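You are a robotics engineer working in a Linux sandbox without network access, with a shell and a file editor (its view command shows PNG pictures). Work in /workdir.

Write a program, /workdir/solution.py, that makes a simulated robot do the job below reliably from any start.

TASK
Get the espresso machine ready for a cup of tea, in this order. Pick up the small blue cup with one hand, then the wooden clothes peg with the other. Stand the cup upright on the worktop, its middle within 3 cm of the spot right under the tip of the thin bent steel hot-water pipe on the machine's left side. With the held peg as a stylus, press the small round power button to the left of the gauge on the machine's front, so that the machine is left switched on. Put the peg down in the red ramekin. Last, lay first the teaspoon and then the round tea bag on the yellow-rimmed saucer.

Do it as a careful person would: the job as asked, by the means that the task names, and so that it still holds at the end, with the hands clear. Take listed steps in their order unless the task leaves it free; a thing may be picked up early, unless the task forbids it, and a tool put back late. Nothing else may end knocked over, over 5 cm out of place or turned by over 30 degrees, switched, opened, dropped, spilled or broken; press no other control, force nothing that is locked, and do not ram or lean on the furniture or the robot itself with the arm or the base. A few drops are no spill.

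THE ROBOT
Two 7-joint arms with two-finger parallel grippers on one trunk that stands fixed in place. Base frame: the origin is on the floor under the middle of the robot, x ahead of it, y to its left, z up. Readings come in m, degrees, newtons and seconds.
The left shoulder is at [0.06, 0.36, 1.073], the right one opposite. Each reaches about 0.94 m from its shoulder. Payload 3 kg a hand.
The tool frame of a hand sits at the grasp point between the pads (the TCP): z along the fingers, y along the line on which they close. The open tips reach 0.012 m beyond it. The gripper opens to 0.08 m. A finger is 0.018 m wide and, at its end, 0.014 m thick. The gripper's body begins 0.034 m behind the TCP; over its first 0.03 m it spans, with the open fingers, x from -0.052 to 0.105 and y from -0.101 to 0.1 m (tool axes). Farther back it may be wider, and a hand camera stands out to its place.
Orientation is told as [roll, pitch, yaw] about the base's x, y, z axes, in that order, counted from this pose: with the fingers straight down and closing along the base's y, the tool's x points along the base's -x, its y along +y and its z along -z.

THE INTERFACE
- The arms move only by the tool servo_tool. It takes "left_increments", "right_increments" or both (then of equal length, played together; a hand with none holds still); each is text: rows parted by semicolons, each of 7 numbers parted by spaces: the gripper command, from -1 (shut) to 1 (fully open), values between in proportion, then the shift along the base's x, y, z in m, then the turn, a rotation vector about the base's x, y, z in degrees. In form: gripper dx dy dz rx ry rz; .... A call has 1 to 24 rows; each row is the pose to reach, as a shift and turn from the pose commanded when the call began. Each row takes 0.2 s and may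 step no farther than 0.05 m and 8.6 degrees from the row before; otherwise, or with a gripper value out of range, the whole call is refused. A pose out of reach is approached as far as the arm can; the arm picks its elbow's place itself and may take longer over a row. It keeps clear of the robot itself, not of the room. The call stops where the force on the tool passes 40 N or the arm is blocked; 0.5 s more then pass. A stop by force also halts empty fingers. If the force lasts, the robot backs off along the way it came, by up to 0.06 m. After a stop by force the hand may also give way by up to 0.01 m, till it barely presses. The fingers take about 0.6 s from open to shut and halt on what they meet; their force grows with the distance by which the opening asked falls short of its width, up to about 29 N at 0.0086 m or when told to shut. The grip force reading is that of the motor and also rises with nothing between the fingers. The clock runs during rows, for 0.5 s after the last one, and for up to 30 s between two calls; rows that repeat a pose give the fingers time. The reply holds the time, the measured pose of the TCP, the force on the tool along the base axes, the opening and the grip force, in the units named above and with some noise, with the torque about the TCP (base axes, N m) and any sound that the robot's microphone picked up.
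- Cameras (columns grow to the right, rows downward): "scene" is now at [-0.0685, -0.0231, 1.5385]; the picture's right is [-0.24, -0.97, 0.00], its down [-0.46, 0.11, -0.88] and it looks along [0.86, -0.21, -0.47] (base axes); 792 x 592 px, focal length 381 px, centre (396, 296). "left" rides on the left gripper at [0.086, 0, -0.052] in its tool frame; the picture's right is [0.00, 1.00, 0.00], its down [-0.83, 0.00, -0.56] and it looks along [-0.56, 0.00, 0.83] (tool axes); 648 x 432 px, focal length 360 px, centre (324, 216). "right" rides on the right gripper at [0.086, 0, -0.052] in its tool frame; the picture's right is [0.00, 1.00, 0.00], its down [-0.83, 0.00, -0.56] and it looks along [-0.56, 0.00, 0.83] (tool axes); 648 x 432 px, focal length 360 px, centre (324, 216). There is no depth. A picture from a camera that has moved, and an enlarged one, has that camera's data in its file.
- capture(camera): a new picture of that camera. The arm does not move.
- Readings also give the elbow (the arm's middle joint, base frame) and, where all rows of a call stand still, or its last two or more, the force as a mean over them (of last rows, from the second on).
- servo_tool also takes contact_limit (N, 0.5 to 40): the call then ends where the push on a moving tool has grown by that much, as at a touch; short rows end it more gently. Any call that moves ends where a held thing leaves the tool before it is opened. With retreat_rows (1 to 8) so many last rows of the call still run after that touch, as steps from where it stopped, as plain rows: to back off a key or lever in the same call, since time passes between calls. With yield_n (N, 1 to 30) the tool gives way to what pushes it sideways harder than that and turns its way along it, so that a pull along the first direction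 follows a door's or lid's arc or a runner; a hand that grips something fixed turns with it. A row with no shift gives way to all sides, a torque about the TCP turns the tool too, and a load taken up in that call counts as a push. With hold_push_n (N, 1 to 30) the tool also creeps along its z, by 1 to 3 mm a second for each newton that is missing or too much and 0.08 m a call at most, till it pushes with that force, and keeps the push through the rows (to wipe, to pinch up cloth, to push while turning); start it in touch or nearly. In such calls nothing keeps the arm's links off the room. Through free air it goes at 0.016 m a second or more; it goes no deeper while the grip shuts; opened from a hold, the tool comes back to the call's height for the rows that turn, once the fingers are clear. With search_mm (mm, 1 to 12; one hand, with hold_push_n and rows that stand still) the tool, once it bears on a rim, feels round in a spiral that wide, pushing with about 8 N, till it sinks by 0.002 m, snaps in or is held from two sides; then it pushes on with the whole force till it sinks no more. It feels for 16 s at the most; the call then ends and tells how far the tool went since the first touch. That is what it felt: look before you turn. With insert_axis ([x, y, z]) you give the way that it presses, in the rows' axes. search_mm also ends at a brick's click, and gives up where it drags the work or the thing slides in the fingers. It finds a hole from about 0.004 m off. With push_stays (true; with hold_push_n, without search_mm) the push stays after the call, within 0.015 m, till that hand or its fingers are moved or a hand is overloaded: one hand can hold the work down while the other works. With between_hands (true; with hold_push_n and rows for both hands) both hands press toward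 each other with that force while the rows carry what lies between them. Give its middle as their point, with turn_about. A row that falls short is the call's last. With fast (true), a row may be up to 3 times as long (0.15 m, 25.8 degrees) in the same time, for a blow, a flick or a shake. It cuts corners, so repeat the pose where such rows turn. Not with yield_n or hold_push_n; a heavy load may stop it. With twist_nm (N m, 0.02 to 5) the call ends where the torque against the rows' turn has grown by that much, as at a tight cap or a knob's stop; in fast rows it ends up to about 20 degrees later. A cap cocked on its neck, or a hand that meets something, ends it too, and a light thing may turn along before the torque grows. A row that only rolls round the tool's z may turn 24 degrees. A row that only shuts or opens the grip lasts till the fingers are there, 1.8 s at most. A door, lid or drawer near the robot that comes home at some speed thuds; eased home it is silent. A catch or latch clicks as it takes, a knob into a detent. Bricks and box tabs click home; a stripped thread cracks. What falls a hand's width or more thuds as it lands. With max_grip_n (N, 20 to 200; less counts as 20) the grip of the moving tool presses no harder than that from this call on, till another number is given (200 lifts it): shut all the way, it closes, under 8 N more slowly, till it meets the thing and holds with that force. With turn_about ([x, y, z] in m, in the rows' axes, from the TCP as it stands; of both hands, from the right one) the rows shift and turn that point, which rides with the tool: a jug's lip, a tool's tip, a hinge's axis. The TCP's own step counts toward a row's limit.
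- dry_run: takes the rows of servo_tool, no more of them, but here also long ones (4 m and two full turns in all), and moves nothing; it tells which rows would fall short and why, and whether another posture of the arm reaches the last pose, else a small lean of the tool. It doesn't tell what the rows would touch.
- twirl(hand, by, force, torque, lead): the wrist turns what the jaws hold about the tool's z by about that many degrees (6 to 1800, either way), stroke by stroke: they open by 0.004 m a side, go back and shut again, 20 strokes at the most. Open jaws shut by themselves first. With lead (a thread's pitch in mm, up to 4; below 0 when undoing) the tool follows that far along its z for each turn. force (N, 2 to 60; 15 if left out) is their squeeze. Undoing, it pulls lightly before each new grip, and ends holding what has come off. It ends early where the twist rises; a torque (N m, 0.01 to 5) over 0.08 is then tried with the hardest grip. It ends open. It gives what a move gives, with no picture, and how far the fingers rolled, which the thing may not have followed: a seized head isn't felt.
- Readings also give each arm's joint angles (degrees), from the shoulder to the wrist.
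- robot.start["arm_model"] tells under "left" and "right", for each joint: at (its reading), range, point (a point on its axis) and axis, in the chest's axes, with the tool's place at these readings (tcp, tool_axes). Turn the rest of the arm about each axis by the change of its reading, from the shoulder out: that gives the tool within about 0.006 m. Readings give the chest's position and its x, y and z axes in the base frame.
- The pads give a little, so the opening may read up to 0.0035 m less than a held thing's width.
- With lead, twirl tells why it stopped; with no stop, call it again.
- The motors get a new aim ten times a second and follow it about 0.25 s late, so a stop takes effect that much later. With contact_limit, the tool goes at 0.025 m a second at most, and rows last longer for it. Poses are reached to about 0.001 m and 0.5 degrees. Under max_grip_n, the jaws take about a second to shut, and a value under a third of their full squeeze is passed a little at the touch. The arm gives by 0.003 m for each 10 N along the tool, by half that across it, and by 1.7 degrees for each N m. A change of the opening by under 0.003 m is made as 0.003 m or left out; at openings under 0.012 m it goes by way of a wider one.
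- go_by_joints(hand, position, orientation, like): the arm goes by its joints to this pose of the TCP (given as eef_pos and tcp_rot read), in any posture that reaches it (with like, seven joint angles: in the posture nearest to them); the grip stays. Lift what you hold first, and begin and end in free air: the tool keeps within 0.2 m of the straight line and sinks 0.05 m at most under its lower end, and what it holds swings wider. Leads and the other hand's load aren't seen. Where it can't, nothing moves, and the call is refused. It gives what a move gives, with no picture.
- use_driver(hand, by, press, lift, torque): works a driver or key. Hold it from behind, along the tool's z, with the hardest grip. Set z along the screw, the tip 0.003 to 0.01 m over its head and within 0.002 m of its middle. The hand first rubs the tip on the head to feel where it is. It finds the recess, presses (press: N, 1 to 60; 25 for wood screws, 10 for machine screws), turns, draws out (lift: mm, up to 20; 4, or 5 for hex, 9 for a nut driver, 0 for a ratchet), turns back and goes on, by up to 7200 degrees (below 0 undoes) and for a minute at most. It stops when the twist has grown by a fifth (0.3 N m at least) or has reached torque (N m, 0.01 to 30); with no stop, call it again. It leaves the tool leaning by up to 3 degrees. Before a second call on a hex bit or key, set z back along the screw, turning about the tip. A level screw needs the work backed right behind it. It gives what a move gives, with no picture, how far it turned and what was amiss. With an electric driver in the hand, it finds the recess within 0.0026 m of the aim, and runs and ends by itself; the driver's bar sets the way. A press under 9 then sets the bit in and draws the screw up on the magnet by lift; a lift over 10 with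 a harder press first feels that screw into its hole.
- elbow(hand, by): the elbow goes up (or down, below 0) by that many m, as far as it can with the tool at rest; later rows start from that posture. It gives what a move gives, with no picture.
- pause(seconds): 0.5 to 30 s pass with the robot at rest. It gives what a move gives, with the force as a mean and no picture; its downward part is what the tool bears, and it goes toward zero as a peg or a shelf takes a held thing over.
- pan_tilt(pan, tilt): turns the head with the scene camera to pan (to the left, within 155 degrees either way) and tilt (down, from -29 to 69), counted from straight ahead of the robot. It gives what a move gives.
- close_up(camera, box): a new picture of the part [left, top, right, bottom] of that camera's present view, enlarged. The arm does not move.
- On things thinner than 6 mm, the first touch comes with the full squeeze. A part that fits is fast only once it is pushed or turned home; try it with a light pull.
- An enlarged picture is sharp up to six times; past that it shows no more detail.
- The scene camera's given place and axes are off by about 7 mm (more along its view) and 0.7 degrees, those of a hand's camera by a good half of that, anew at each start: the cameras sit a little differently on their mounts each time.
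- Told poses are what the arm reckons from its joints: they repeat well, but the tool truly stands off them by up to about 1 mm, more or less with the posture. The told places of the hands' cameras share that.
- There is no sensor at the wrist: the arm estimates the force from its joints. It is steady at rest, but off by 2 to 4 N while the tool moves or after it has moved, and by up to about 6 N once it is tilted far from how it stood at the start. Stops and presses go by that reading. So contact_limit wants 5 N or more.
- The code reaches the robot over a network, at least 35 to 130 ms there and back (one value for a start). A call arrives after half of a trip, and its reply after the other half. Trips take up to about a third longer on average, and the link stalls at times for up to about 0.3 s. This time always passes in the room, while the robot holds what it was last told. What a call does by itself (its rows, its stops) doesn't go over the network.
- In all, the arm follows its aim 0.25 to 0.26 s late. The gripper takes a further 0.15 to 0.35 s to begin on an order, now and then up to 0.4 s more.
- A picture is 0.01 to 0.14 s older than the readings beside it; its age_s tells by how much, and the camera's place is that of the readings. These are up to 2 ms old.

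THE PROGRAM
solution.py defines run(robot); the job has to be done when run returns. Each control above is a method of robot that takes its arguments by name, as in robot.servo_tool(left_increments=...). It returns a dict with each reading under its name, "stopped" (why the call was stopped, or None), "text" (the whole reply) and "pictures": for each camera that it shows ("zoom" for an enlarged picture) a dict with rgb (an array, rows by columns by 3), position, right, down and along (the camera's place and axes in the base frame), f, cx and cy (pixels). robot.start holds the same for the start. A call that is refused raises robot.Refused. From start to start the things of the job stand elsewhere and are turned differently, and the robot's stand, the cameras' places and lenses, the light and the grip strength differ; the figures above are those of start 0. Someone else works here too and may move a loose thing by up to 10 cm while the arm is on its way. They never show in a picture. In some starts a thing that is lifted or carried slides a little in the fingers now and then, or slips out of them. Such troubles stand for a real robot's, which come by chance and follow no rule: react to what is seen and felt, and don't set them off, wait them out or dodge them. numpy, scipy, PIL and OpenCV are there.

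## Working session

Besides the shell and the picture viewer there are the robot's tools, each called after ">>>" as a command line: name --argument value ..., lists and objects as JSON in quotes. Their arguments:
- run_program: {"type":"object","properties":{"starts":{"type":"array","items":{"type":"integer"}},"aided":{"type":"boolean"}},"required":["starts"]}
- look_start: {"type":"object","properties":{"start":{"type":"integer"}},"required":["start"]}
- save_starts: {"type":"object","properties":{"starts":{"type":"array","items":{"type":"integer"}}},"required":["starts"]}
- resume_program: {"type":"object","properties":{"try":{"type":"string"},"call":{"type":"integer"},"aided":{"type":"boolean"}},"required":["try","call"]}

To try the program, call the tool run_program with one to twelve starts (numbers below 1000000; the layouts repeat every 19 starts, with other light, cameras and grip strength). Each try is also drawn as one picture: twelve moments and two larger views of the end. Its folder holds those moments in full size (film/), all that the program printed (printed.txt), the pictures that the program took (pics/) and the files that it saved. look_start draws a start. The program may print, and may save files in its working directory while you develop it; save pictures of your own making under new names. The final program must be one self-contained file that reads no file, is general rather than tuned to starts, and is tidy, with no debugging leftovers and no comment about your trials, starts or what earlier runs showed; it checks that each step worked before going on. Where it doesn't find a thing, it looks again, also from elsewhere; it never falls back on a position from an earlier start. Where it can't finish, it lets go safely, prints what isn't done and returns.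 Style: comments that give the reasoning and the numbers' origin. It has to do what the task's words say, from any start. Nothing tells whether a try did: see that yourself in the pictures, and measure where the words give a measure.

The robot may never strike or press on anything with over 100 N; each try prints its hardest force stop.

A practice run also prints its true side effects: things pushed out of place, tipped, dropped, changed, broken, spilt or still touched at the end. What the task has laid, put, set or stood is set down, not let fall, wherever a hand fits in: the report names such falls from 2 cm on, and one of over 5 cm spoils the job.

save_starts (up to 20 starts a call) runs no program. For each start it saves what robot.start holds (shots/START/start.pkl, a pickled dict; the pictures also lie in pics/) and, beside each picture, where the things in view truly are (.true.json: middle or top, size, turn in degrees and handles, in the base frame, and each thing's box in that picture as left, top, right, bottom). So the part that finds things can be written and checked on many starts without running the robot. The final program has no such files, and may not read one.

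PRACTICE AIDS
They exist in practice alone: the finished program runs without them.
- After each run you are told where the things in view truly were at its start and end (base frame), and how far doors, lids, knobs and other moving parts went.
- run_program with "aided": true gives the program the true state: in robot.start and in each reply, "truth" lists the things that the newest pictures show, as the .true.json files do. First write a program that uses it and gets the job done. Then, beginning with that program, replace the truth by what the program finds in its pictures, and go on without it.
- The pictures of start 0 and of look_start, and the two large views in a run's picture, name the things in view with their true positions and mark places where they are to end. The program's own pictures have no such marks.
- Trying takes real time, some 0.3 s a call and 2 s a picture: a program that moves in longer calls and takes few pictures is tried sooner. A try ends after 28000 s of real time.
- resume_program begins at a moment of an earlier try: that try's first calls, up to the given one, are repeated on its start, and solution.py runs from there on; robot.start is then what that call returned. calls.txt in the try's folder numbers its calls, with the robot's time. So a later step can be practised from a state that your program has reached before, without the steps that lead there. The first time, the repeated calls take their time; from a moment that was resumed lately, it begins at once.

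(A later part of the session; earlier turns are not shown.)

```bash
cd /workdir; ls -la . src dev runs; cat src/p0_head.py src/p1_geometry.py
```

```text
.:
total 36
drwxr-xr-x  8 agent agent 4096 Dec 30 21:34 .
drwxr-xr-x 22 root  root  4096 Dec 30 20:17 ..
drwxr-xr-x  2 agent agent 4096 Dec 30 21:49 dev
drwxr-xr-x  2 agent agent 4096 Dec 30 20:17 pics
drwxr-xr-x  6 agent agent 4096 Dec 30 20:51 runs
drwxr-xr-x 41 agent agent 4096 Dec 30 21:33 shots
-rw-r--r--  1 agent agent 4003 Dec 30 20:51 solution.py
drwxr-xr-x  2 agent agent 4096 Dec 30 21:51 src
drwxr-xr-x  3 agent agent 4096 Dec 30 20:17 start0

dev:
total 7648
drwxr-xr-x 2 agent agent    4096 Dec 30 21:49 .
drwxr-xr-x 8 agent agent    4096 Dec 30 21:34 ..
-rw-r--r-- 1 agent agent    1540 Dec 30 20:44 base.py
-rw-r--r-- 1 agent agent    2635 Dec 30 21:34 feas.py
-rw-r--r-- 1 agent agent    1034 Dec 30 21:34 feas2.py
-rw-r--r-- 1 agent agent     901 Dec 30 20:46 geo.py
-rw-r--r-- 1 agent agent    1577 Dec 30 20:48 kin.py
-rw-r--r-- 1 agent agent 1096765 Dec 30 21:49 m1.png
-rw-r--r-- 1 agent agent 3914182 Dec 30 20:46 m2.png
-rw-r--r-- 1 agent agent 2746415 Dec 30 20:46 m3.png
-rw-r--r-- 1 agent agent     555 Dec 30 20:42 mont.py
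-rw-r--r-- 1 agent agent     675 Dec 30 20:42 summ.py
-rw-r--r-- 1 agent agent    1562 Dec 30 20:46 t1.py
-rw-r--r-- 1 agent agent     806 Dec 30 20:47 t2.py
-rw-r--r-- 1 agent agent     751 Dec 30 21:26 t3.py
-rw-r--r-- 1 agent agent     682 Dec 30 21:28 t4.py
-rw-r--r-- 1 agent agent    1534 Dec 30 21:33 t5.py
-rw-r--r-- 1 agent agent    1011 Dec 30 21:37 t6.py
-rw-r--r-- 1 agent agent     694 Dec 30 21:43 t7.py
-rw-r--r-- 1 agent agent    1725 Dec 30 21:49 t8.py

runs:
total 24
drwxr-xr-x 6 agent agent 4096 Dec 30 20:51 .
drwxr-xr-x 8 agent agent 4096 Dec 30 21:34 ..
drwxr-xr-x 4 agent agent 4096 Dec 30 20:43 002_start0
drwxr-xr-x 4 agent agent 4096 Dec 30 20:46 003_start0
drwxr-xr-x 4 agent agent 4096 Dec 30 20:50 004_start0
drwxr-xr-x 4 agent agent 4096 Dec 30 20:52 005_start6

src:
total 48
drwxr-xr-x 2 agent agent 4096 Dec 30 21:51 .
drwxr-xr-x 8 agent agent 4096 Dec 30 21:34 ..
-rw-r--r-- 1 agent agent 1894 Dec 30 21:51 p0_head.py
-rw-r--r-- 1 agent agent 9111 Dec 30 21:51 p1_geometry.py
-rw-r--r-- 1 agent agent 2488 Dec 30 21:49 p2_picture.py
-rw-r--r-- 1 agent agent 4245 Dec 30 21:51 p4_arm.py
-rw-r--r-- 1 agent agent 9182 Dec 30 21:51 p5_plan.py
"""Get the espresso machine ready for a cup of tea.

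The right hand takes the cup, the spoon and the tea bag, the left hand the peg. Everything is
found with the hand cameras, and looked at again from close by just before it is touched. The
things stand at the end of the arms' reach, in a corner beside a tall cabinet, so every grasp,
view and way is searched for with a model of the arms and of what was seen.
"""
from collections import namedtuple

import cv2
import numpy as np
from scipy import ndimage, optimize
from scipy.spatial import cKDTree
from scipy.spatial.transform import Rotation

# Lengths are in m. The sizes of the things were measured in pictures of them.
WORKTOP = 0.92
WALL_UNITS = 1.62                     # underside of the cupboards over the worktop
CUP_RADIUS, CUP_HEIGHT, CUP_HANDLE = 0.029, 0.058, 0.064   # the handle's end, from the axis
RAMEKIN_RADIUS, RAMEKIN_HEIGHT = 0.042, 0.045
RAMEKIN_FLOOR, RAMEKIN_FLOOR_RADIUS = 0.006, 0.031
SAUCER_RADIUS, SAUCER_HEIGHT = 0.07, 0.019
PEG_HALF, PEG_RADIUS = 0.051, 0.0065
SPOON_HALF = 0.07
BAG_RADIUS = 0.022

# The machine's frame: the origin lies midway between the faces of its two buttons, x runs to the
# right along its front, y into it and z up.
PANEL_HEIGHT = WORKTOP + 0.283
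BUTTON = np.array([-0.045, 0.0, 0.0])
LAMP = np.array([-0.045, 0.005, 0.02])
PIPE_TIP = np.array([-0.135, 0.042, -0.16])

# Tool frame: the hand camera's nominal place and axes, and the corners of the open fingers' pads.
CAMERA_AT = np.array([0.086, 0.0, -0.052])
CAMERA_AXES = np.array([[0.0, -0.827, -0.562], [1.0, 0.0, 0.0], [0.0, -0.562, 0.827]])
PAD_CORNERS = np.array([[0.009, -0.0495, -0.0042], [0.009, 0.0495, -0.0042]])
MOUNT_ERROR = np.array([0.0022, 0.0022, 0.005, 0.005, 0.005, 0.005])   # its usual size, m and rad
FULL_OPENING = 0.08


class Setback(Exception):
    """Something went wrong that another try may mend."""


# ---------------------------------------------------------------- geometry

UP = np.array([0.0, 0.0, 1.0])
HOME = np.diag([-1.0, 1.0, -1.0])    # tool axes at roll = pitch = yaw = 0


def unit(v):
    return v / np.linalg.norm(v, axis=-1, keepdims=True)


def heading(angle):
    """Level unit vector(s) at this angle (rad) from the base's x."""
    angle = np.asarray(angle, float)
    return np.stack([np.cos(angle), np.sin(angle), 0 * angle], -1)


def bearing(v):
    return np.arctan2(v[..., 1], v[..., 0])


def wrap(angle):
    return (angle + np.pi) % (2 * np.pi) - np.pi


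def turn(axis, angle):
    """Rotation matrices about unit axes; both may be stacks."""
    return Rotation.from_rotvec(np.asarray(axis, float) * np.asarray(angle)[..., None]).as_matrix()


def apply(R, v):
    return np.einsum("...ij,...j->...i", R, v)


def inverse(R):
    return np.swapaxes(R, -1, -2)


def tool_axes(z, y):
    """Tool orientation with the fingers along z that close as nearly along y as can be."""
    z, y = np.broadcast_arrays(unit(z), y)
    x = unit(np.cross(y, z))
    return np.stack([x, np.cross(z, x), z], -1)


def placed(pose, points):
    """Points given in a frame (origin, axes), or in a stack of frames, in the frame's parent."""
    origin, axes = pose
    return origin[..., None, :] + points @ inverse(axes)


def compose(outer, inner):
    return outer[0] + apply(outer[1], inner[0]), outer[1] @ inner[1]


def undo(pose):
    return -apply(inverse(pose[1]), pose[0]), inverse(pose[1])


def level_pose(place, yaw):
    return np.asarray(place, float), turn(UP, yaw)


def between(start, end, step=0.025):
    """Poses along the straight way from start to end (stacks alike), the last one included."""
    spin = Rotation.from_matrix(end[1] @ inverse(start[1])).as_rotvec()
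    length = max(np.linalg.norm(end[0] - start[0], axis=-1).max(), 0.2 * np.linalg.norm(spin, axis=-1).max())
    count = int(length / step) + 1
    return [(start[0] + (end[0] - start[0]) * k / count, turn(spin, k / count) @ start[1])
            for k in range(1, count + 1)]


def balls(*rows):
    """Spheres as rows of x, y, z, radius, from (centre, radius) pairs."""
    return np.array([[*centre, radius] for centre, radius in rows], float).reshape(-1, 4)


def block(centre, half, yaw=0.0, round_by=0.0):
    """An upright box, widened all round by round_by; with no width it is a cylinder."""
    return [*centre, *half, yaw, round_by]


def post(place, radius, top):
    return block([place[0], place[1], top - 0.5], [0, 0, 0.5], 0.0, radius)


def distance(blocks, points):
    """Distance of each point to the nearest block, below 0 inside."""
    x, y, z = np.moveaxis(points.astype(np.float32), -1, 0)
    nearest = np.full(x.shape, 9.0, np.float32)
    for cx, cy, cz, hx, hy, hz, yaw, round_by in np.asarray(blocks, np.float32).reshape(-1, 8):
        c, s = np.cos(yaw), np.sin(yaw)
        u = np.abs(c * (x - cx) + s * (y - cy)) - hx
        v = np.abs(c * (y - cy) - s * (x - cx)) - hy
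        nearest = np.minimum(nearest, corner(corner(u, v) - round_by, np.abs(z - cz) - hz))
    return nearest


def corner(a, b):
    """Signed distance to the quadrant a, b <= 0."""
    return np.sqrt(np.maximum(a, 0) ** 2 + np.maximum(b, 0) ** 2) + np.minimum(np.maximum(a, b), 0)


class Chain:
    """Kinematics and outline of one arm, from the robot's own arm model. Works on stacks of postures."""

    def __init__(self, start, side):
        model = start["arm_model"][side]
        chest = np.array(start["chest position"])
        self.rest = np.radians(model["at"])
        # Narrower than the joints' ranges: the elbow stays up, is stretched at 27 degrees, and the
        # hand doesn't fold back on the arm.
        low, high = np.array(model["range"]).T
        self.low = np.radians(np.maximum(low, [-120, -88, -360, 27, -360, -360, -360]))
        self.high = np.radians(np.minimum(high, [120, 88, 360, 156, 360, 160, 360]))
        self.points = np.array(model["point"]) + chest
        self.axes = unit(np.array(model["axis"]))
        self.tcp = np.array(model["tcp"]) + chest
        self.tool = Rotation.from_matrix(np.array(model["tool_axes"]).T).as_matrix()
        self.shoulder = self.points[0]
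        self.mirror = 1.0 if side == "right" else -1.0
        self.cross = np.array([np.cross(np.eye(3), axis) for axis in self.axes])
        self.shells = self._shells()

    def _shells(self):
        """Spheres round each link, measured in pictures of the arm. The links' spheres are
        0.01 m too large, because the arm settles a few degrees off a planned posture."""
        shoulder, elbow, wrist, flange = self.points[[0, 3, 4, 6]]
        _, _, upper, hinge, fore, inward, z = self.axes * self.mirror
        offset = flange - 0.107 * z - wrist
        links = {
            2: balls(*[(shoulder + upper * d, 0.075) for d in (0.08, 0.16, 0.24)],
                     *[(elbow + hinge * d, 0.075) for d in (-0.05, 0.05)]),
            4: balls(*[(wrist - fore * back + inward * out, r) for back, out, r in (
                (0.31, 0, 0.072), (0.25, 0, 0.07), (0.2, 0.025, 0.066), (0.15, 0.065, 0.053),
                (0.1, 0.085, 0.05), (0.05, 0.088, 0.054), (0, 0.08, 0.066))]),
            5: balls((wrist + inward * 0.01, 0.067), (wrist + offset / 2, 0.06),
                     *[(wrist + offset + z * d, 0.058) for d in (-0.04, 0.0, 0.04)]),
        }
        hand = balls(
            *[((x, y, -0.045), 0.013) for x in (-0.01, 0.01) for y in np.linspace(-0.09, 0.09, 8)],
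            *[((0, y, z), 0.026) for z in (-0.063, -0.093) for y in np.linspace(-0.08, 0.08, 5)],
            ((-0.04, 0, -0.055), 0.02), ((-0.04, 0, -0.072), 0.02),             # box on the back
            ((0.09, 0, -0.066), 0.024), ((0.055, 0, -0.085), 0.014),            # camera and stalk
            ((0, 0, -0.135), 0.05), ((0, 0.07 * self.mirror, -0.118), 0.022),   # flange and cable
            ((-0.046, -0.046 * self.mirror, -0.133), 0.035))                    # guiding grip
        hand[:, :3] = self.tcp + hand[:, :3] @ self.tool.T
        return {**links, 6: hand}

    def frames(self, q):
        """How each link has turned and shifted from the rest posture."""
        R, t, frames = np.eye(3), np.zeros(3), []
        for j in range(7):
            a, K = (q[..., j] - self.rest[j])[..., None, None], self.cross[j]
            T = np.eye(3) + np.sin(a) * K + (1 - np.cos(a)) * (K @ K)
            t = t + apply(R, self.points[j] - T @ self.points[j])
            R = R @ T
            frames.append((R, t))
        return frames

    def pose(self, q):
        R, t = self.frames(q)[-1]
        return R @ self.tcp + t, R @ self.tool

    def solve(self, p, R, q, rounds):
        """Least joint motion from q toward the poses, as the robot's own servo picks it.
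        Returns the postures and their miss in m, with 1 rad counted as 0.3 m."""
        for done in range(rounds + 1):
            frames = self.frames(q)
            at = frames[-1][0] @ self.tcp + frames[-1][1]
            rest = Rotation.from_matrix(R @ inverse(frames[-1][0] @ self.tool)).as_rotvec()
            miss = np.concatenate([p - at, 0.3 * rest], -1)
            if done == rounds:
                return q, np.linalg.norm(miss, axis=-1)
            axes = np.stack([T @ a for (T, _), a in zip(frames, self.axes)], 1)
            arms = at[:, None] - np.stack([T @ c + t for (T, t), c in zip(frames, self.points)], 1)
            Jt = np.concatenate([np.cross(axes, arms), 0.3 * axes], -1)
            step = (Jt @ np.linalg.solve(inverse(Jt) @ Jt + 2e-5 * np.eye(6), miss[..., None]))[..., 0]
            step /= np.maximum(1, np.abs(step).max(-1, keepdims=True) / 0.4)
            q = np.clip(q + step, self.low, self.high)

    def freedom(self, q):
        """Angle left to the nearest joint limit."""
        return np.minimum(q - self.low, self.high - q).min(-1)

    def outline(self, q, extra):
        """Centres and radii of the arm's spheres; the extra ones (tool frame) come last."""
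        frames = self.frames(q)
        parts = [(j, shell[:, :3]) for j, shell in self.shells.items()]
        parts.append((6, self.tcp + extra[..., :3] @ self.tool.T))
        centres = [c @ inverse(frames[j][0]) + frames[j][1][:, None] for j, c in parts]
        radii = [s[:, 3] for s in (*self.shells.values(), extra.reshape(-1, *extra.shape[-2:])[0])]
        return np.concatenate(centres, 1), np.concatenate(radii)

    def guesses(self, p, rng):
        """Random postures, elbow up, that point the arm toward the places p."""
        n = len(p)
        q = rng.uniform(self.low, self.high, (n, 7))
        q[:, 1:4] = rng.uniform([-0.5, -1.6, 0.8], [0.8, 1.6, 2.0], (n, 3))
        q[:, 0] = self.mirror * bearing(p - self.shoulder) - 0.6 * q[:, 2]
        q[:, 5] = rng.uniform(0, 1.6, n)
        return q


def fingers(opening):
    """Spheres round the fingers in the tool frame; the two at the tips come last."""
    return balls(*[((0, side * (opening / 2 + out), z), r)
                   for out, z, r in ((0.017, -0.022, 0.012), (0.007, 0.002, 0.0115)) for side in (-1, 1)])
```

```bash
cd /workdir; cat src/p2_picture.py src/p4_arm.py src/p5_plan.py
```

```text
# ---------------------------------------------------------------- pictures

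class Picture:
    """A picture with its camera, corrected by the mount error (shift and turn in camera axes)."""

    def __init__(self, shot, mount=np.zeros(6)):
        told = np.stack([shot["right"], shot["down"], shot["along"]], -1)
        self.position = np.asarray(shot["position"]) + told @ mount[:3]
        self.axes = told @ Rotation.from_rotvec(mount[3:]).as_matrix()
        self.f, self.middle = shot["f"], np.array([shot["cx"], shot["cy"]])
        self.rgb = np.asarray(shot["rgb"], np.float32)
        self.size = np.array(self.rgb.shape[1::-1])

    def project(self, points):
        local = (points - self.position) @ self.axes
        return self.middle + self.f * local[..., :2] / np.maximum(local[..., 2:], 1e-3)

    def ray(self, pixel):
        flat = (np.asarray(pixel, float) - self.middle) / self.f
        return unit(np.concatenate([flat, np.ones_like(flat[..., :1])], -1) @ self.axes.T)


def pad_corners(picture, p, R):
    """Where each open finger's dark pad juts into the light finger: a wedge that shows against any
    background. Returns the two pixels and how well they match."""
    grey = np.log(picture.rgb.mean(2) + 8)
    y, x = np.mgrid[-14:15, -14:15]
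    maps = []
    for side, guess in zip((1, -1), picture.project(p + PAD_CORNERS @ R.T)):
        wedge = np.clip(0.85 * side * x - 0.52 * np.abs(y) + 0.5, 0, 1).astype(np.float32)
        match = np.pad(cv2.matchTemplate(grey, -wedge, cv2.TM_CCOEFF_NORMED), 14)
        match[:, np.abs(np.arange(match.shape[1]) - guess[0]) > 80] = 0
        match[np.abs(np.arange(match.shape[0]) - guess[1]) > 55] = 0
        maps.append(match)
    # The camera hardly rolls on its mount, so both corners lie within a few rows of each other.
    row = sum(ndimage.maximum_filter1d(m.max(1), 9) for m in maps).argmax()
    pixels, quality = [], 1.0
    for match in maps:
        band = match[row - 5:row + 6]
        i, j = np.unravel_index(band.argmax(), band.shape)
        pixels.append([j + 0.5, row - 5 + i + 0.5])
        quality = min(quality, band[i, j])
    return np.array(pixels), quality


def mount_error(shot, points, pixels, scale):
    """The likeliest mount error that puts known points at their pixels, given its usual size."""

    def miss(error):
        return np.r_[(Picture(shot, error * scale).project(points) - pixels).ravel(), error]
    return optimize.least_squares(miss, np.zeros(6)).x * scale
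# ---------------------------------------------------------------- the arms

# Spheres round each thing that is carried, in its own frame: x runs toward the cup's handle, the
# peg's head and the spoon's bowl; the origin is on the peg's axis and under the other things.
SHAPES = {
    "cup": balls(*[((*0.016 * heading(a)[:2], z), 0.015) for a in np.arange(6) * np.pi / 3 for z in (0.015, 0.043)],
                 ((0.04, 0, 0.033), 0.014), ((CUP_HANDLE - 0.011, 0, 0.035), 0.012)),
    "peg": balls(*[((x, 0, 0), 0.008) for x in np.linspace(-0.044, 0.044, 8)]),
    "spoon": balls(*[((x, 0, 0.007), 0.007) for x in np.linspace(-0.064, 0.064, 9)],
                   ((0.047, 0.008, 0.007), 0.007), ((0.047, -0.008, 0.007), 0.007)),
    "tea bag": balls(*[((*0.015 * heading(a)[:2], 0.006), 0.008) for a in np.arange(6) * np.pi / 3]),
}


def loaded(opening, name, hold):
    """Spheres round the fingers and round a thing that has the pose hold in the tool frame."""
    shape = SHAPES[name]
    centres = placed(hold, shape[:, :3])
    load = np.concatenate([centres, np.broadcast_to(shape[:, 3:], (*centres.shape[:-1], 1))], -1)
    own = fingers(opening)
    return np.concatenate([np.broadcast_to(own, (*load.shape[:-2], *own.shape)), load], -2)


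class Rig:
    """The robot and its newest readings."""

    def __init__(self, robot):
        self.robot, self.readings = robot, robot.start

    def call(self, control, **arguments):
        try:
            reply = getattr(self.robot, control)(**arguments)
        except self.robot.Refused as refusal:
            raise Setback(f"{control} was refused: {refusal}") from refusal
        if "left_eef_pos" in reply:
            self.readings = reply
        return reply


class Arm:
    """One arm: its moves, its gripper and what that holds."""

    def __init__(self, rig, side):
        self.rig, self.side = rig, side
        self.chain = Chain(rig.readings, side)
        self.mount = np.zeros(6)
        self.asked = FULL_OPENING
        self.load = self.hold = None

    @property
    def q(self):
        return np.radians(self.rig.readings[self.side + "_joint angles"])

    @property
    def opening(self):
        return self.rig.readings[self.side + "_opening"]

    @property
    def pose(self):
        readings = self.rig.readings
        axes = Rotation.from_euler("xyz", readings[self.side + "_tcp_rot"], degrees=True).as_matrix()
        return np.array(readings[self.side + "_eef_pos"]), axes @ HOME

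    def extra(self):
        """Spheres round the fingers and their load, in the tool frame."""
        return loaded(self.opening, self.load, self.hold) if self.load else fingers(self.opening)

    def spheres(self, q=None):
        return self.chain.outline(np.atleast_2d(self.q if q is None else q), self.extra())

    def servo(self, steps, **options):
        """Plays rows of (shift, turn in degrees); returns why they were stopped, or None."""
        grip = 2 * self.asked / FULL_OPENING - 1
        rows = "; ".join(" ".join(f"{v:.5f}" for v in (grip, *step)) for step in steps)
        return self.rig.call("servo_tool", **{self.side + "_increments": rows}, **options)["stopped"]

    def line(self, pose, step=0.025, **options):
        """Goes straight to a pose by at most step in each row of 0.2 s."""
        p, R = self.pose
        whole = np.r_[pose[0] - p, Rotation.from_matrix(pose[1] @ R.T).as_rotvec(degrees=True)]
        count = min(24, int(max(np.linalg.norm(whole[:3]) / step, np.linalg.norm(whole[3:]) / 5)) + 1)
        return self.servo(np.arange(1, count + 1)[:, None] / count * whole, **options)

    def hop(self, q):
        """Goes to a posture along a straight line in the joint angles."""
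        p, R = self.chain.pose(q)
        angles = Rotation.from_matrix(R @ HOME).as_euler("xyz", degrees=True)
        return self.rig.call("go_by_joints", hand=self.side, position=p.tolist(), orientation=angles.tolist(),
                             like=np.degrees(q).tolist())["stopped"]

    def grip(self, opening):
        """Sets the opening and waits: the fingers begin up to 0.75 s late and take up to 0.6 s."""
        if abs(opening - self.asked) > 0.001:
            self.asked = opening
            self.servo(np.zeros((4, 6)))
# ---------------------------------------------------------------- planning

# A straight-line motion, told backward: the pose at which the work is done, then the poses on the
# way out. extra: spheres in the tool frame. The last `free` of them may touch the obstacles named
# in `near`; the rest of the arm may come close to those.
Leg = namedtuple("Leg", "poses extra near free", defaults=((), 0))
Plan = namedtuple("Plan", "poses postures leg choice")

LEVERS = np.array([0.7, 0.7, 0.45, 0.55, 0.25, 0.25, 0.13])   # m that the arm sweeps per rad of a joint
LEAST_GAP = 0.003                                              # poses are reached to about 1 mm


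class Space:
    """What one arm has to keep clear of: named lists of blocks, and the other arm's spheres."""

    def __init__(self, chain, blocks, spheres=None):
        self.chain, self.blocks, self.spheres = chain, blocks, spheres

    def gap(self, q, extra, near=(), free=0):
        """The least distance to anything, for each posture."""
        centres, radii = self.chain.outline(q, extra)
        hard = [b for name, blocks in self.blocks.items() if name not in near for b in blocks]
        gap = (distance(hard, centres) - radii).min(1)
        if near:
            # The places of these are known best, so a gap to them counts double.
            soft, kept = [b for name in near for b in self.blocks.get(name, [])], len(radii) - free
            gap = np.minimum(gap, 2 * (distance(soft, centres[:, :kept]) - radii[:kept]).min(1))
        if self.spheres is not None:
            gap = np.minimum(gap, self.gap_to_other(centres, radii))
        own = np.linalg.norm(centres[:, -1] - self.chain.shoulder, axis=-1) - 0.25
        return np.minimum(gap, own)

    def gap_to_other(self, centres, radii):
        """The arms keep 0.015 m more apart, or the robot's own guard would bend their way."""
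        others, sizes = self.spheres[0].reshape(-1, 3), np.resize(self.spheres[1], self.spheres[0].shape[:2]).ravel()
        gaps = np.full(centres.shape[:2], 9.0)
        for size in np.unique(np.ceil(sizes / 0.015)):
            group = np.ceil(sizes / 0.015) == size
            found = cKDTree(others[group]).query(centres, distance_upper_bound=0.22)[0]
            gaps = np.minimum(gaps, found - sizes[group].max())
        return (gaps - radii).min(1) - 0.015

    def follow(self, q, leg):
        """Follows a leg from the postures q at its first pose. Returns the postures at its poses,
        and on the whole way the least gap, the least joint freedom and the greatest miss."""
        postures, gap, freedom, miss = [q], self.gap(q, *leg[1:]), self.chain.freedom(q), 0
        for start, end in zip(leg.poses, leg.poses[1:]):
            for pose in between(start, end):
                q, off = self.chain.solve(*pose, q, 3)
                gap = np.minimum(gap, self.gap(q, *leg[1:]))
                freedom, miss = np.minimum(freedom, self.chain.freedom(q)), np.maximum(miss, off)
            postures.append(q)
        return np.stack(postures, 1), gap, freedom, miss


def subset(leg, rows):
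    """The chosen candidates of a leg."""
    extra = leg.extra[rows] if leg.extra.ndim == 3 else leg.extra
    return leg._replace(poses=[(p[rows], R[rows]) for p, R in leg.poses], extra=extra)


def dislike(margin, scale):
    """1 at no margin, fading over scale; below that it grows steadily."""
    return np.exp(-np.maximum(margin, 0) / scale) + np.maximum(-margin, 0) / scale


def search(space, now, propose, bounds, rng, least=LEAST_GAP, crowd=1600):
    """Evolves a crowd of choices and postures toward the roomiest, cheapest motion.
    propose(*choices) gives a list of legs and a cost. The first leg is the one to be done now, from
    the posture now; the others only have to be possible afterward. Returns a Plan, or None."""
    chain, (low, high) = space.chain, np.array(bounds, float).T
    choice, seeds, best = rng.uniform(low, high, (crowd, len(low))), None, None
    for spread in (0.2, 0.12, 0.06, 0.03, None):
        legs, cost = propose(*choice.T)
        cost, good = cost + np.zeros(len(choice)), np.ones(len(choice), bool)
        if seeds is None:
            seeds = [chain.guesses(leg.poses[0][0], rng) for leg in legs]
            seeds[0][::5] = now
        for k, leg in enumerate(legs):
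            seeds[k], off = chain.solve(*leg.poses[0], seeds[k], 16)
            rows = np.flatnonzero(off < 0.002)
            burden, fits = 8 + 100 * off, np.zeros(len(choice), bool)
            if len(rows):
                postures, gap, freedom, miss = space.follow(seeds[k][rows], subset(leg, rows))
                miss = np.maximum(miss, off[rows])
                fits[rows] = (gap > least) & (freedom > np.radians(2)) & (miss < 0.0007)
                burden[rows] = (dislike(gap - least, 0.008) + dislike(freedom, np.radians(6))
                                + 300 * miss + ~fits[rows])
                if k == 0:
                    burden[rows] += 0.2 * np.linalg.norm((postures[:, -1] - now) * LEVERS, axis=1)
                    ways = dict(zip(rows, postures))
            cost, good = cost + burden, good & fits
        if good.any():
            i = np.flatnonzero(good)[cost[good].argmin()]
            if best is None or cost[i] < best[0]:
                leg = subset(legs[0], i)
                best = cost[i], Plan(leg.poses, ways[i], leg, choice[i].copy())
        if spread:
            # Children of the best 40; some draw a choice or a leg's posture quite anew.
            parents = np.resize(np.argsort(cost)[:40], crowd // 3)
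            child = (np.arange(len(parents)) >= 40)[:, None]
            shape = (len(parents), len(low))
            choice = np.clip(choice[parents] + child * spread * (high - low) * rng.normal(size=shape) / 2, low, high)
            choice = np.where(child & (rng.random(shape) < spread / 2), rng.uniform(low, high, shape), choice)
            for k, leg in enumerate(legs):
                kin = seeds[k][parents] + child * 2 * spread * rng.normal(size=(len(parents), 7))
                anew = child & (rng.random((len(parents), 1)) < spread)
                seeds[k] = np.where(anew, chain.guesses(leg.poses[0][0][parents], rng), kin)


def route(space, start, goal, extra, risk, rng):
    """Postures that lead from start to goal, straight or by one or two others; None if there are
    none. risk(q) prices carrying the load there."""
    chain = space.chain
    least = min(0.01, *(space.gap(np.array([start, goal]), extra) - 0.002))

    def price(a, b, step):
        a, b = np.broadcast_arrays(np.atleast_2d(a), b)
        length = np.linalg.norm((b - a) * LEVERS, axis=1)
        counts = (length / step).astype(int) + 2
        way = np.repeat(np.arange(len(a)), counts)
        share = np.concatenate([np.linspace(0, 1, n) for n in counts])
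        q = a[way] + share[:, None] * (b - a)[way]
        gap = space.gap(q, extra)
        toll = np.where(gap < least, np.inf, 1 + 25 * dislike(gap, 0.01) + risk(q))
        return np.bincount(way, toll) * (length + 0.01) / counts, gap.min()

    direct, gap = price(start, goal, 0.008)
    if gap > 0.03 and not risk(np.array([start])).any():
        return [goal]
    ways = [(direct[0], [goal])]
    for reach in (1.0, 2.0, 2.5):
        # Detours: the postures on the straight way, moved about at random, mostly up and back.
        vias = start + rng.random((300, 1)) * (goal - start)
        p, R = chain.pose(vias)
        size = reach * rng.random((300, 1))
        p = p + size * rng.normal([-0.05, 0, 0.04], 0.06, (300, 3))
        R = turn(size * rng.normal(0, 0.2, (300, 3)), 1.0) @ R
        vias = chain.solve(p, R, vias + size * rng.normal(0, 0.2, (300, 7)), 5)[0]
        vias = vias[(space.gap(vias, extra) > max(least, 0.01)) & (chain.freedom(vias) > np.radians(5))][:90]
        if len(vias):
            out, home = price(start, vias, 0.03)[0], price(vias, goal, 0.03)[0]
            first, second = (i.ravel() for i in np.meshgrid(np.argsort(out)[:7], np.argsort(home)[:7]))
            double = out[first] + price(vias[first], vias[second], 0.03)[0] + home[second]
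            drafts = [[vias[i], goal] for i in np.argsort(out + home)[:3]]
            drafts += [[vias[first[i]], vias[second[i]], goal] for i in np.argsort(double)[:3]]
            ways += [(price(np.array([start, *d[:-1]]), np.array(d), 0.008)[0].sum() + 0.1 * len(d), d) for d in drafts]
        cost, way = min(ways, key=lambda w: w[0])
        if np.isfinite(cost):
            return way
    return None


def hops(chain, start, goal):
    """Cuts a way into hops that go_by_joints takes as they are: it wants the tool within 0.2 m of
    the straight line and at most 0.05 m under its lower end. Half of that is used here."""
    p = chain.pose(start + np.linspace(0, 1, 9)[:, None] * (goal - start))[0]
    stray = np.linalg.norm(p - np.linspace(p[0], p[-1], 9), axis=1).max()
    sag = min(p[0, 2], p[-1, 2]) - p[:, 2].min()
    if stray < 0.08 and sag < 0.025 and np.abs(goal - start).max() < np.radians(100):
        return [goal]
    middle = (start + goal) / 2
    return hops(chain, start, middle) + hops(chain, middle, goal)
```

```bash
cd /workdir; cat dev/feas.py dev/geo.py dev/base.py dev/summ.py; cat shots/0/pics/000_scene.true.json | head -c 5000
```

```text
import pickle,json,time,sys
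exec(open('../src/p0_head.py').read()+open('../src/p1_geometry.py').read())
def truth(s):
    T={}
    for c in ['scene','left','right']:
        for t in json.load(open(f'../shots/{s}/pics/000_{c}.true.json'))['things']: T[t['name']]=t
    return T
def world(s):
    T=truth(s); off=np.array(T['hot water spout spot']['top'])-[0.777,0.066,0.92]
    g=np.array([0.8575,-0.05,0])+off; yaw=np.radians(-38); eu,ev=heading(yaw),heading(yaw+np.pi/2)
    M=lambda u0,u1,v0,v1,z0,z1:block(g+eu*(u0+u1)/2+ev*(v0+v1)/2+UP*(z0+z1)/2,[(u1-u0)/2,(v1-v0)/2,(z1-z0)/2],yaw)
    B=[block(off+[1.495,0,0.42],[1,2,0.5]),block(off+[1.495,1.235,1],[1,1,2]),block(off+[1.77,0,2.15],[1,2,0.5]),block(off+[1.05,-0.815,0.47],[.5,.5,.5]),
       block(off+[1.41,0,0.7],[.5,2,.5]),M(-.08,.08,.005,.25,1.158,1.248),M(-.077,.077,.003,.3,.9,.958),M(-.077,.077,.12,.3,.9,1.2),M(-.05,.05,.015,.12,1.065,1.16),
       M(-.016,.03,-.078,.02,1.073,1.137),M(-.107,-.07,.065,.103,1.185,1.221),M(-.141,-.129,.036,.048,1.038,1.11),M(-.135,-.07,.036,.05,1.1,1.16),post([-0.08,0],0.15,1.65)]
    return T,off,B,g,eu,ev
def seeds(ch,p,n,rng):
    q=rng.uniform(ch.low,ch.high,(n,7)); d=p-ch.shoulder
    sw=rng.uniform(-1.5,1.5,n)
    q[:,0]=ch.mirror*bearing(d)-sw*0.5;q[:,1]=rng.uniform(-.3,.8,n);q[:,2]=sw;q[:,3]=rng.uniform(.8,1.8,n);q[:,5]=rng.uniform(0,1.5,n)
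    return q
def clear(ch,B,q,op):
    c,r=ch.outline(q,fingers(op)); d=distance(B[1:],c)-r; d0=distance(B[:1],c[:,:-2])-r[:-2]
    return np.minimum(d.min(1),d0.min(1))
if __name__=='__main__':
  rng=np.random.default_rng(0)
  for s in (0,2,8,3,12,10,4,5):
    st=pickle.load(open(f'../shots/{s}/start.pkl','rb')); ch=Chain(st,'left'); T,off,B,g,eu,ev=world(s)
    btn=g-0.045*eu+UP*1.203; t0=time.time(); print(s,off.round(2))
    for cone in (15,30):
      out=[]
      for beta in (-20,0,20,40,60):
        for side in (1,-1):
            n=2500; b=np.radians(beta); pt=np.array([side*np.cos(b),0,np.sin(b)])
            a=rng.uniform(0,6.283,n); d=apply(turn(eu*np.cos(a)[:,None]+UP*np.sin(a)[:,None],np.radians(cone)*rng.uniform(0,1,n)**.3),ev)
            A=tool_axes(pt,np.array([0,1.,0])); R=tool_axes(d,rng.normal(size=(n,3)))@A.T; p=btn+0.003*ev-0.08*d
            ok=np.linalg.norm(p-0.207*R[:,:,2]-ch.shoulder,axis=1)<0.81
            if ok.sum()==0: out.append('   - '); continue
            p,R=p[ok],R[ok]
            q,m=ch.solve(p,R,seeds(ch,p,len(p),rng),25); ok=(m<5e-4)&(ch.freedom(q)>np.radians(6))
            out.append('%5.0f'%(1000*clear(ch,B,q[ok],0.014).max()) if ok.any() else '   - ')
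      print('  cone',cone,' '.join(out),'%.1fs'%(time.time()-t0))
import json,glob,cv2,numpy as np
def load(run,n):
    f=glob.glob(f'{run}/pics/{n:03d}_*.png')[0] if isinstance(n,int) else f'{run}/pics/{n}.png'
    c={k:np.array(v) if isinstance(v,list) else v for k,v in json.load(open(f[:-4]+'.json')).items()}
    c['rgb']=cv2.imread(f)[...,::-1].copy(); return c
def ray(c,u,v):
    d=c['along']+c['right']*(u-c['cx'])/c['f']+c['down']*(v-c['cy'])/c['f']; return d/np.linalg.norm(d)
def proj(c,P):
    d=np.asarray(P)-c['position']; z=d@c['along']; return np.stack([c['cx']+c['f']*(d@c['right'])/z,c['cy']+c['f']*(d@c['down'])/z],-1)
def tri(obs):
    A=np.zeros((3,3));b=np.zeros(3)
    for c,u,v in obs:
        d=ray(c,u,v);M=np.eye(3)-np.outer(d,d);A+=M;b+=M@c['position']
    P=np.linalg.solve(A,b); return P,[np.round(np.linalg.norm(proj(c,P)-[u,v]),1) for c,u,v in obs]
def onz(c,u,v,z):
    d=ray(c,u,v); return c['position']+d*(z-c['position'][2])/d[2]
import numpy as np, pickle
from scipy.spatial.transform import Rotation as Rot
R0=np.diag([-1.,1,-1])
def pose(r,h):
    return np.array(r[h+'_eef_pos']), Rot.from_euler('xyz',r[h+'_tcp_rot'],degrees=True).as_matrix()@R0
def ori(az,tilt,roll):
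    return Rot.from_euler('z',az,degrees=True).as_matrix()@Rot.from_euler('y',-tilt,degrees=True).as_matrix()@R0@Rot.from_euler('z',roll,degrees=True).as_matrix()
class Bot:
    def __init__(s,robot):
        s.r=robot; s.last=robot.start; s.g={'left':1.,'right':1.}; s.log=[]
    def move(s,h,p=None,R=None,g=None,step=0.04,turn=7.5,**kw):
        p0,Ra=pose(s.last,h)
        p=p0 if p is None else np.array(p,float); R=Ra if R is None else R
        if g is not None: s.g[h]=g
        rv=Rot.from_matrix(R@Ra.T).as_rotvec(degrees=True); d=p-p0
        n=int(max(1,np.ceil(np.linalg.norm(d)/step),np.ceil(np.linalg.norm(rv)/turn)))
        k=0
        while k<n:
            m=min(24,n-k)
            rows=';'.join('%.3f %.5f %.5f %.5f %.3f %.3f %.3f'%(s.g[h],*(d*i/n),*(rv*i/n)) for i in range(1,m+1))
            s.last=s.r.servo_tool(**{h+'_increments':rows},**kw); k+=m
            if s.last['stopped']: print('STOP',s.last['stopped']); break
        p1,R1=pose(s.last,h)
        print(h,'t',s.last['time_s'],'err',np.round(p1-p,4),np.round(np.linalg.norm(Rot.from_matrix(R1@R.T).as_rotvec(degrees=True)),2),s.last[h+'_joint angles'],s.last[h+'_elbow'],s.last[h+'_ft_force'],s.last[h+'_opening'])
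        s.log.append({k:v for k,v in s.last.items() if k!='pictures'})
        return s.last
import pickle,json,sys,glob
import numpy as np
for s in sorted(int(p.split('/')[1]) for p in glob.glob('shots/*')):
    d=pickle.load(open(f'shots/{s}/start.pkl','rb'))
    T={}
    for c in ['scene','left','right']:
        for t in json.load(open(f'shots/{s}/pics/000_{c}.true.json'))['things']:
            T[t['name']]=t
    print(s,'L',d['left_eef_pos'],d['left_tcp_rot'],'R',d['right_eef_pos'],d['right_tcp_rot'],d['head pan, tilt'],d['chest position'],d['pictures']['scene']['f'],d['pictures']['left']['f'])
    for n,t in T.items():
        print('    ',n,t.get('centre',t.get('top')),t.get('size'),t.get('yaw'),t.get('axis',''),t.get('handles',''), t.get('now',''))
{"time_s": 0.0, "things": [{"name": "espresso cup", "centre": [0.646, -0.104, 0.949], "size": [0.097, 0.058, 0.058], "yaw": 0.0, "tilt": 0, "foot_top_z": [0.92, 0.978], "handles": [[0.687, -0.104, 0.953]], "box": [342, 359, 368, 398]}, {"name": "dolly peg", "centre": [0.619, 0.163, 0.926], "size": [0.014, 0.102, 0.012], "yaw": 130.0, "tilt": 0, "foot_top_z": [0.92, 0.932], "box": [219, 398, 250, 423]}, {"name": "hot water spout spot", "top": [0.777, 0.066, 0.92], "size": [0.06, 0.06], "yaw": 0.0}, {"name": "espresso power button", "centre": [0.824, -0.02, 1.203], "handles": [[0.822, -0.022, 1.203]], "moves": "slides", "axis": [0.62, 0.79, 0.0], "now": -0.0, "shut_open": [0.0, 0.003], "box": [300, 247, 307, 255]}, {"name": "ramekin", "centre": [0.646, 0.009, 0.943], "size": [0.084, 0.084, 0.045], "yaw": -2.0, "tilt": 0, "foot_top_z": [0.92, 0.965], "box": [285, 366, 324, 405]}, {"name": "teaspoon", "centre": [0.725, -0.223, 0.927], "size": [0.14, 0.029, 0.014], "yaw": 96.0, "tilt": 0, "foot_top_z": [0.92, 0.934], "handles":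 [[0.727, -0.242, 0.927]], "box": [370, 352, 420, 364]}, {"name": "saucer", "centre": [0.59, -0.23, 0.929], "size": [0.14, 0.14, 0.019], "yaw": 0.0, "tilt": 0, "foot_top_z": [0.92, 0.939], "box": [382, 368, 442, 410]}, {"name": "tea bag", "centre": [0.56, -0.12, 0.925], "corners": [[0.553, -0.101, 0.926], [0.537, -0.124, 0.926], [0.568, -0.137, 0.925], [0.582, -0.114, 0.925]], "top_z": 0.931, "box": [358, 400, 376, 417]}]}
```

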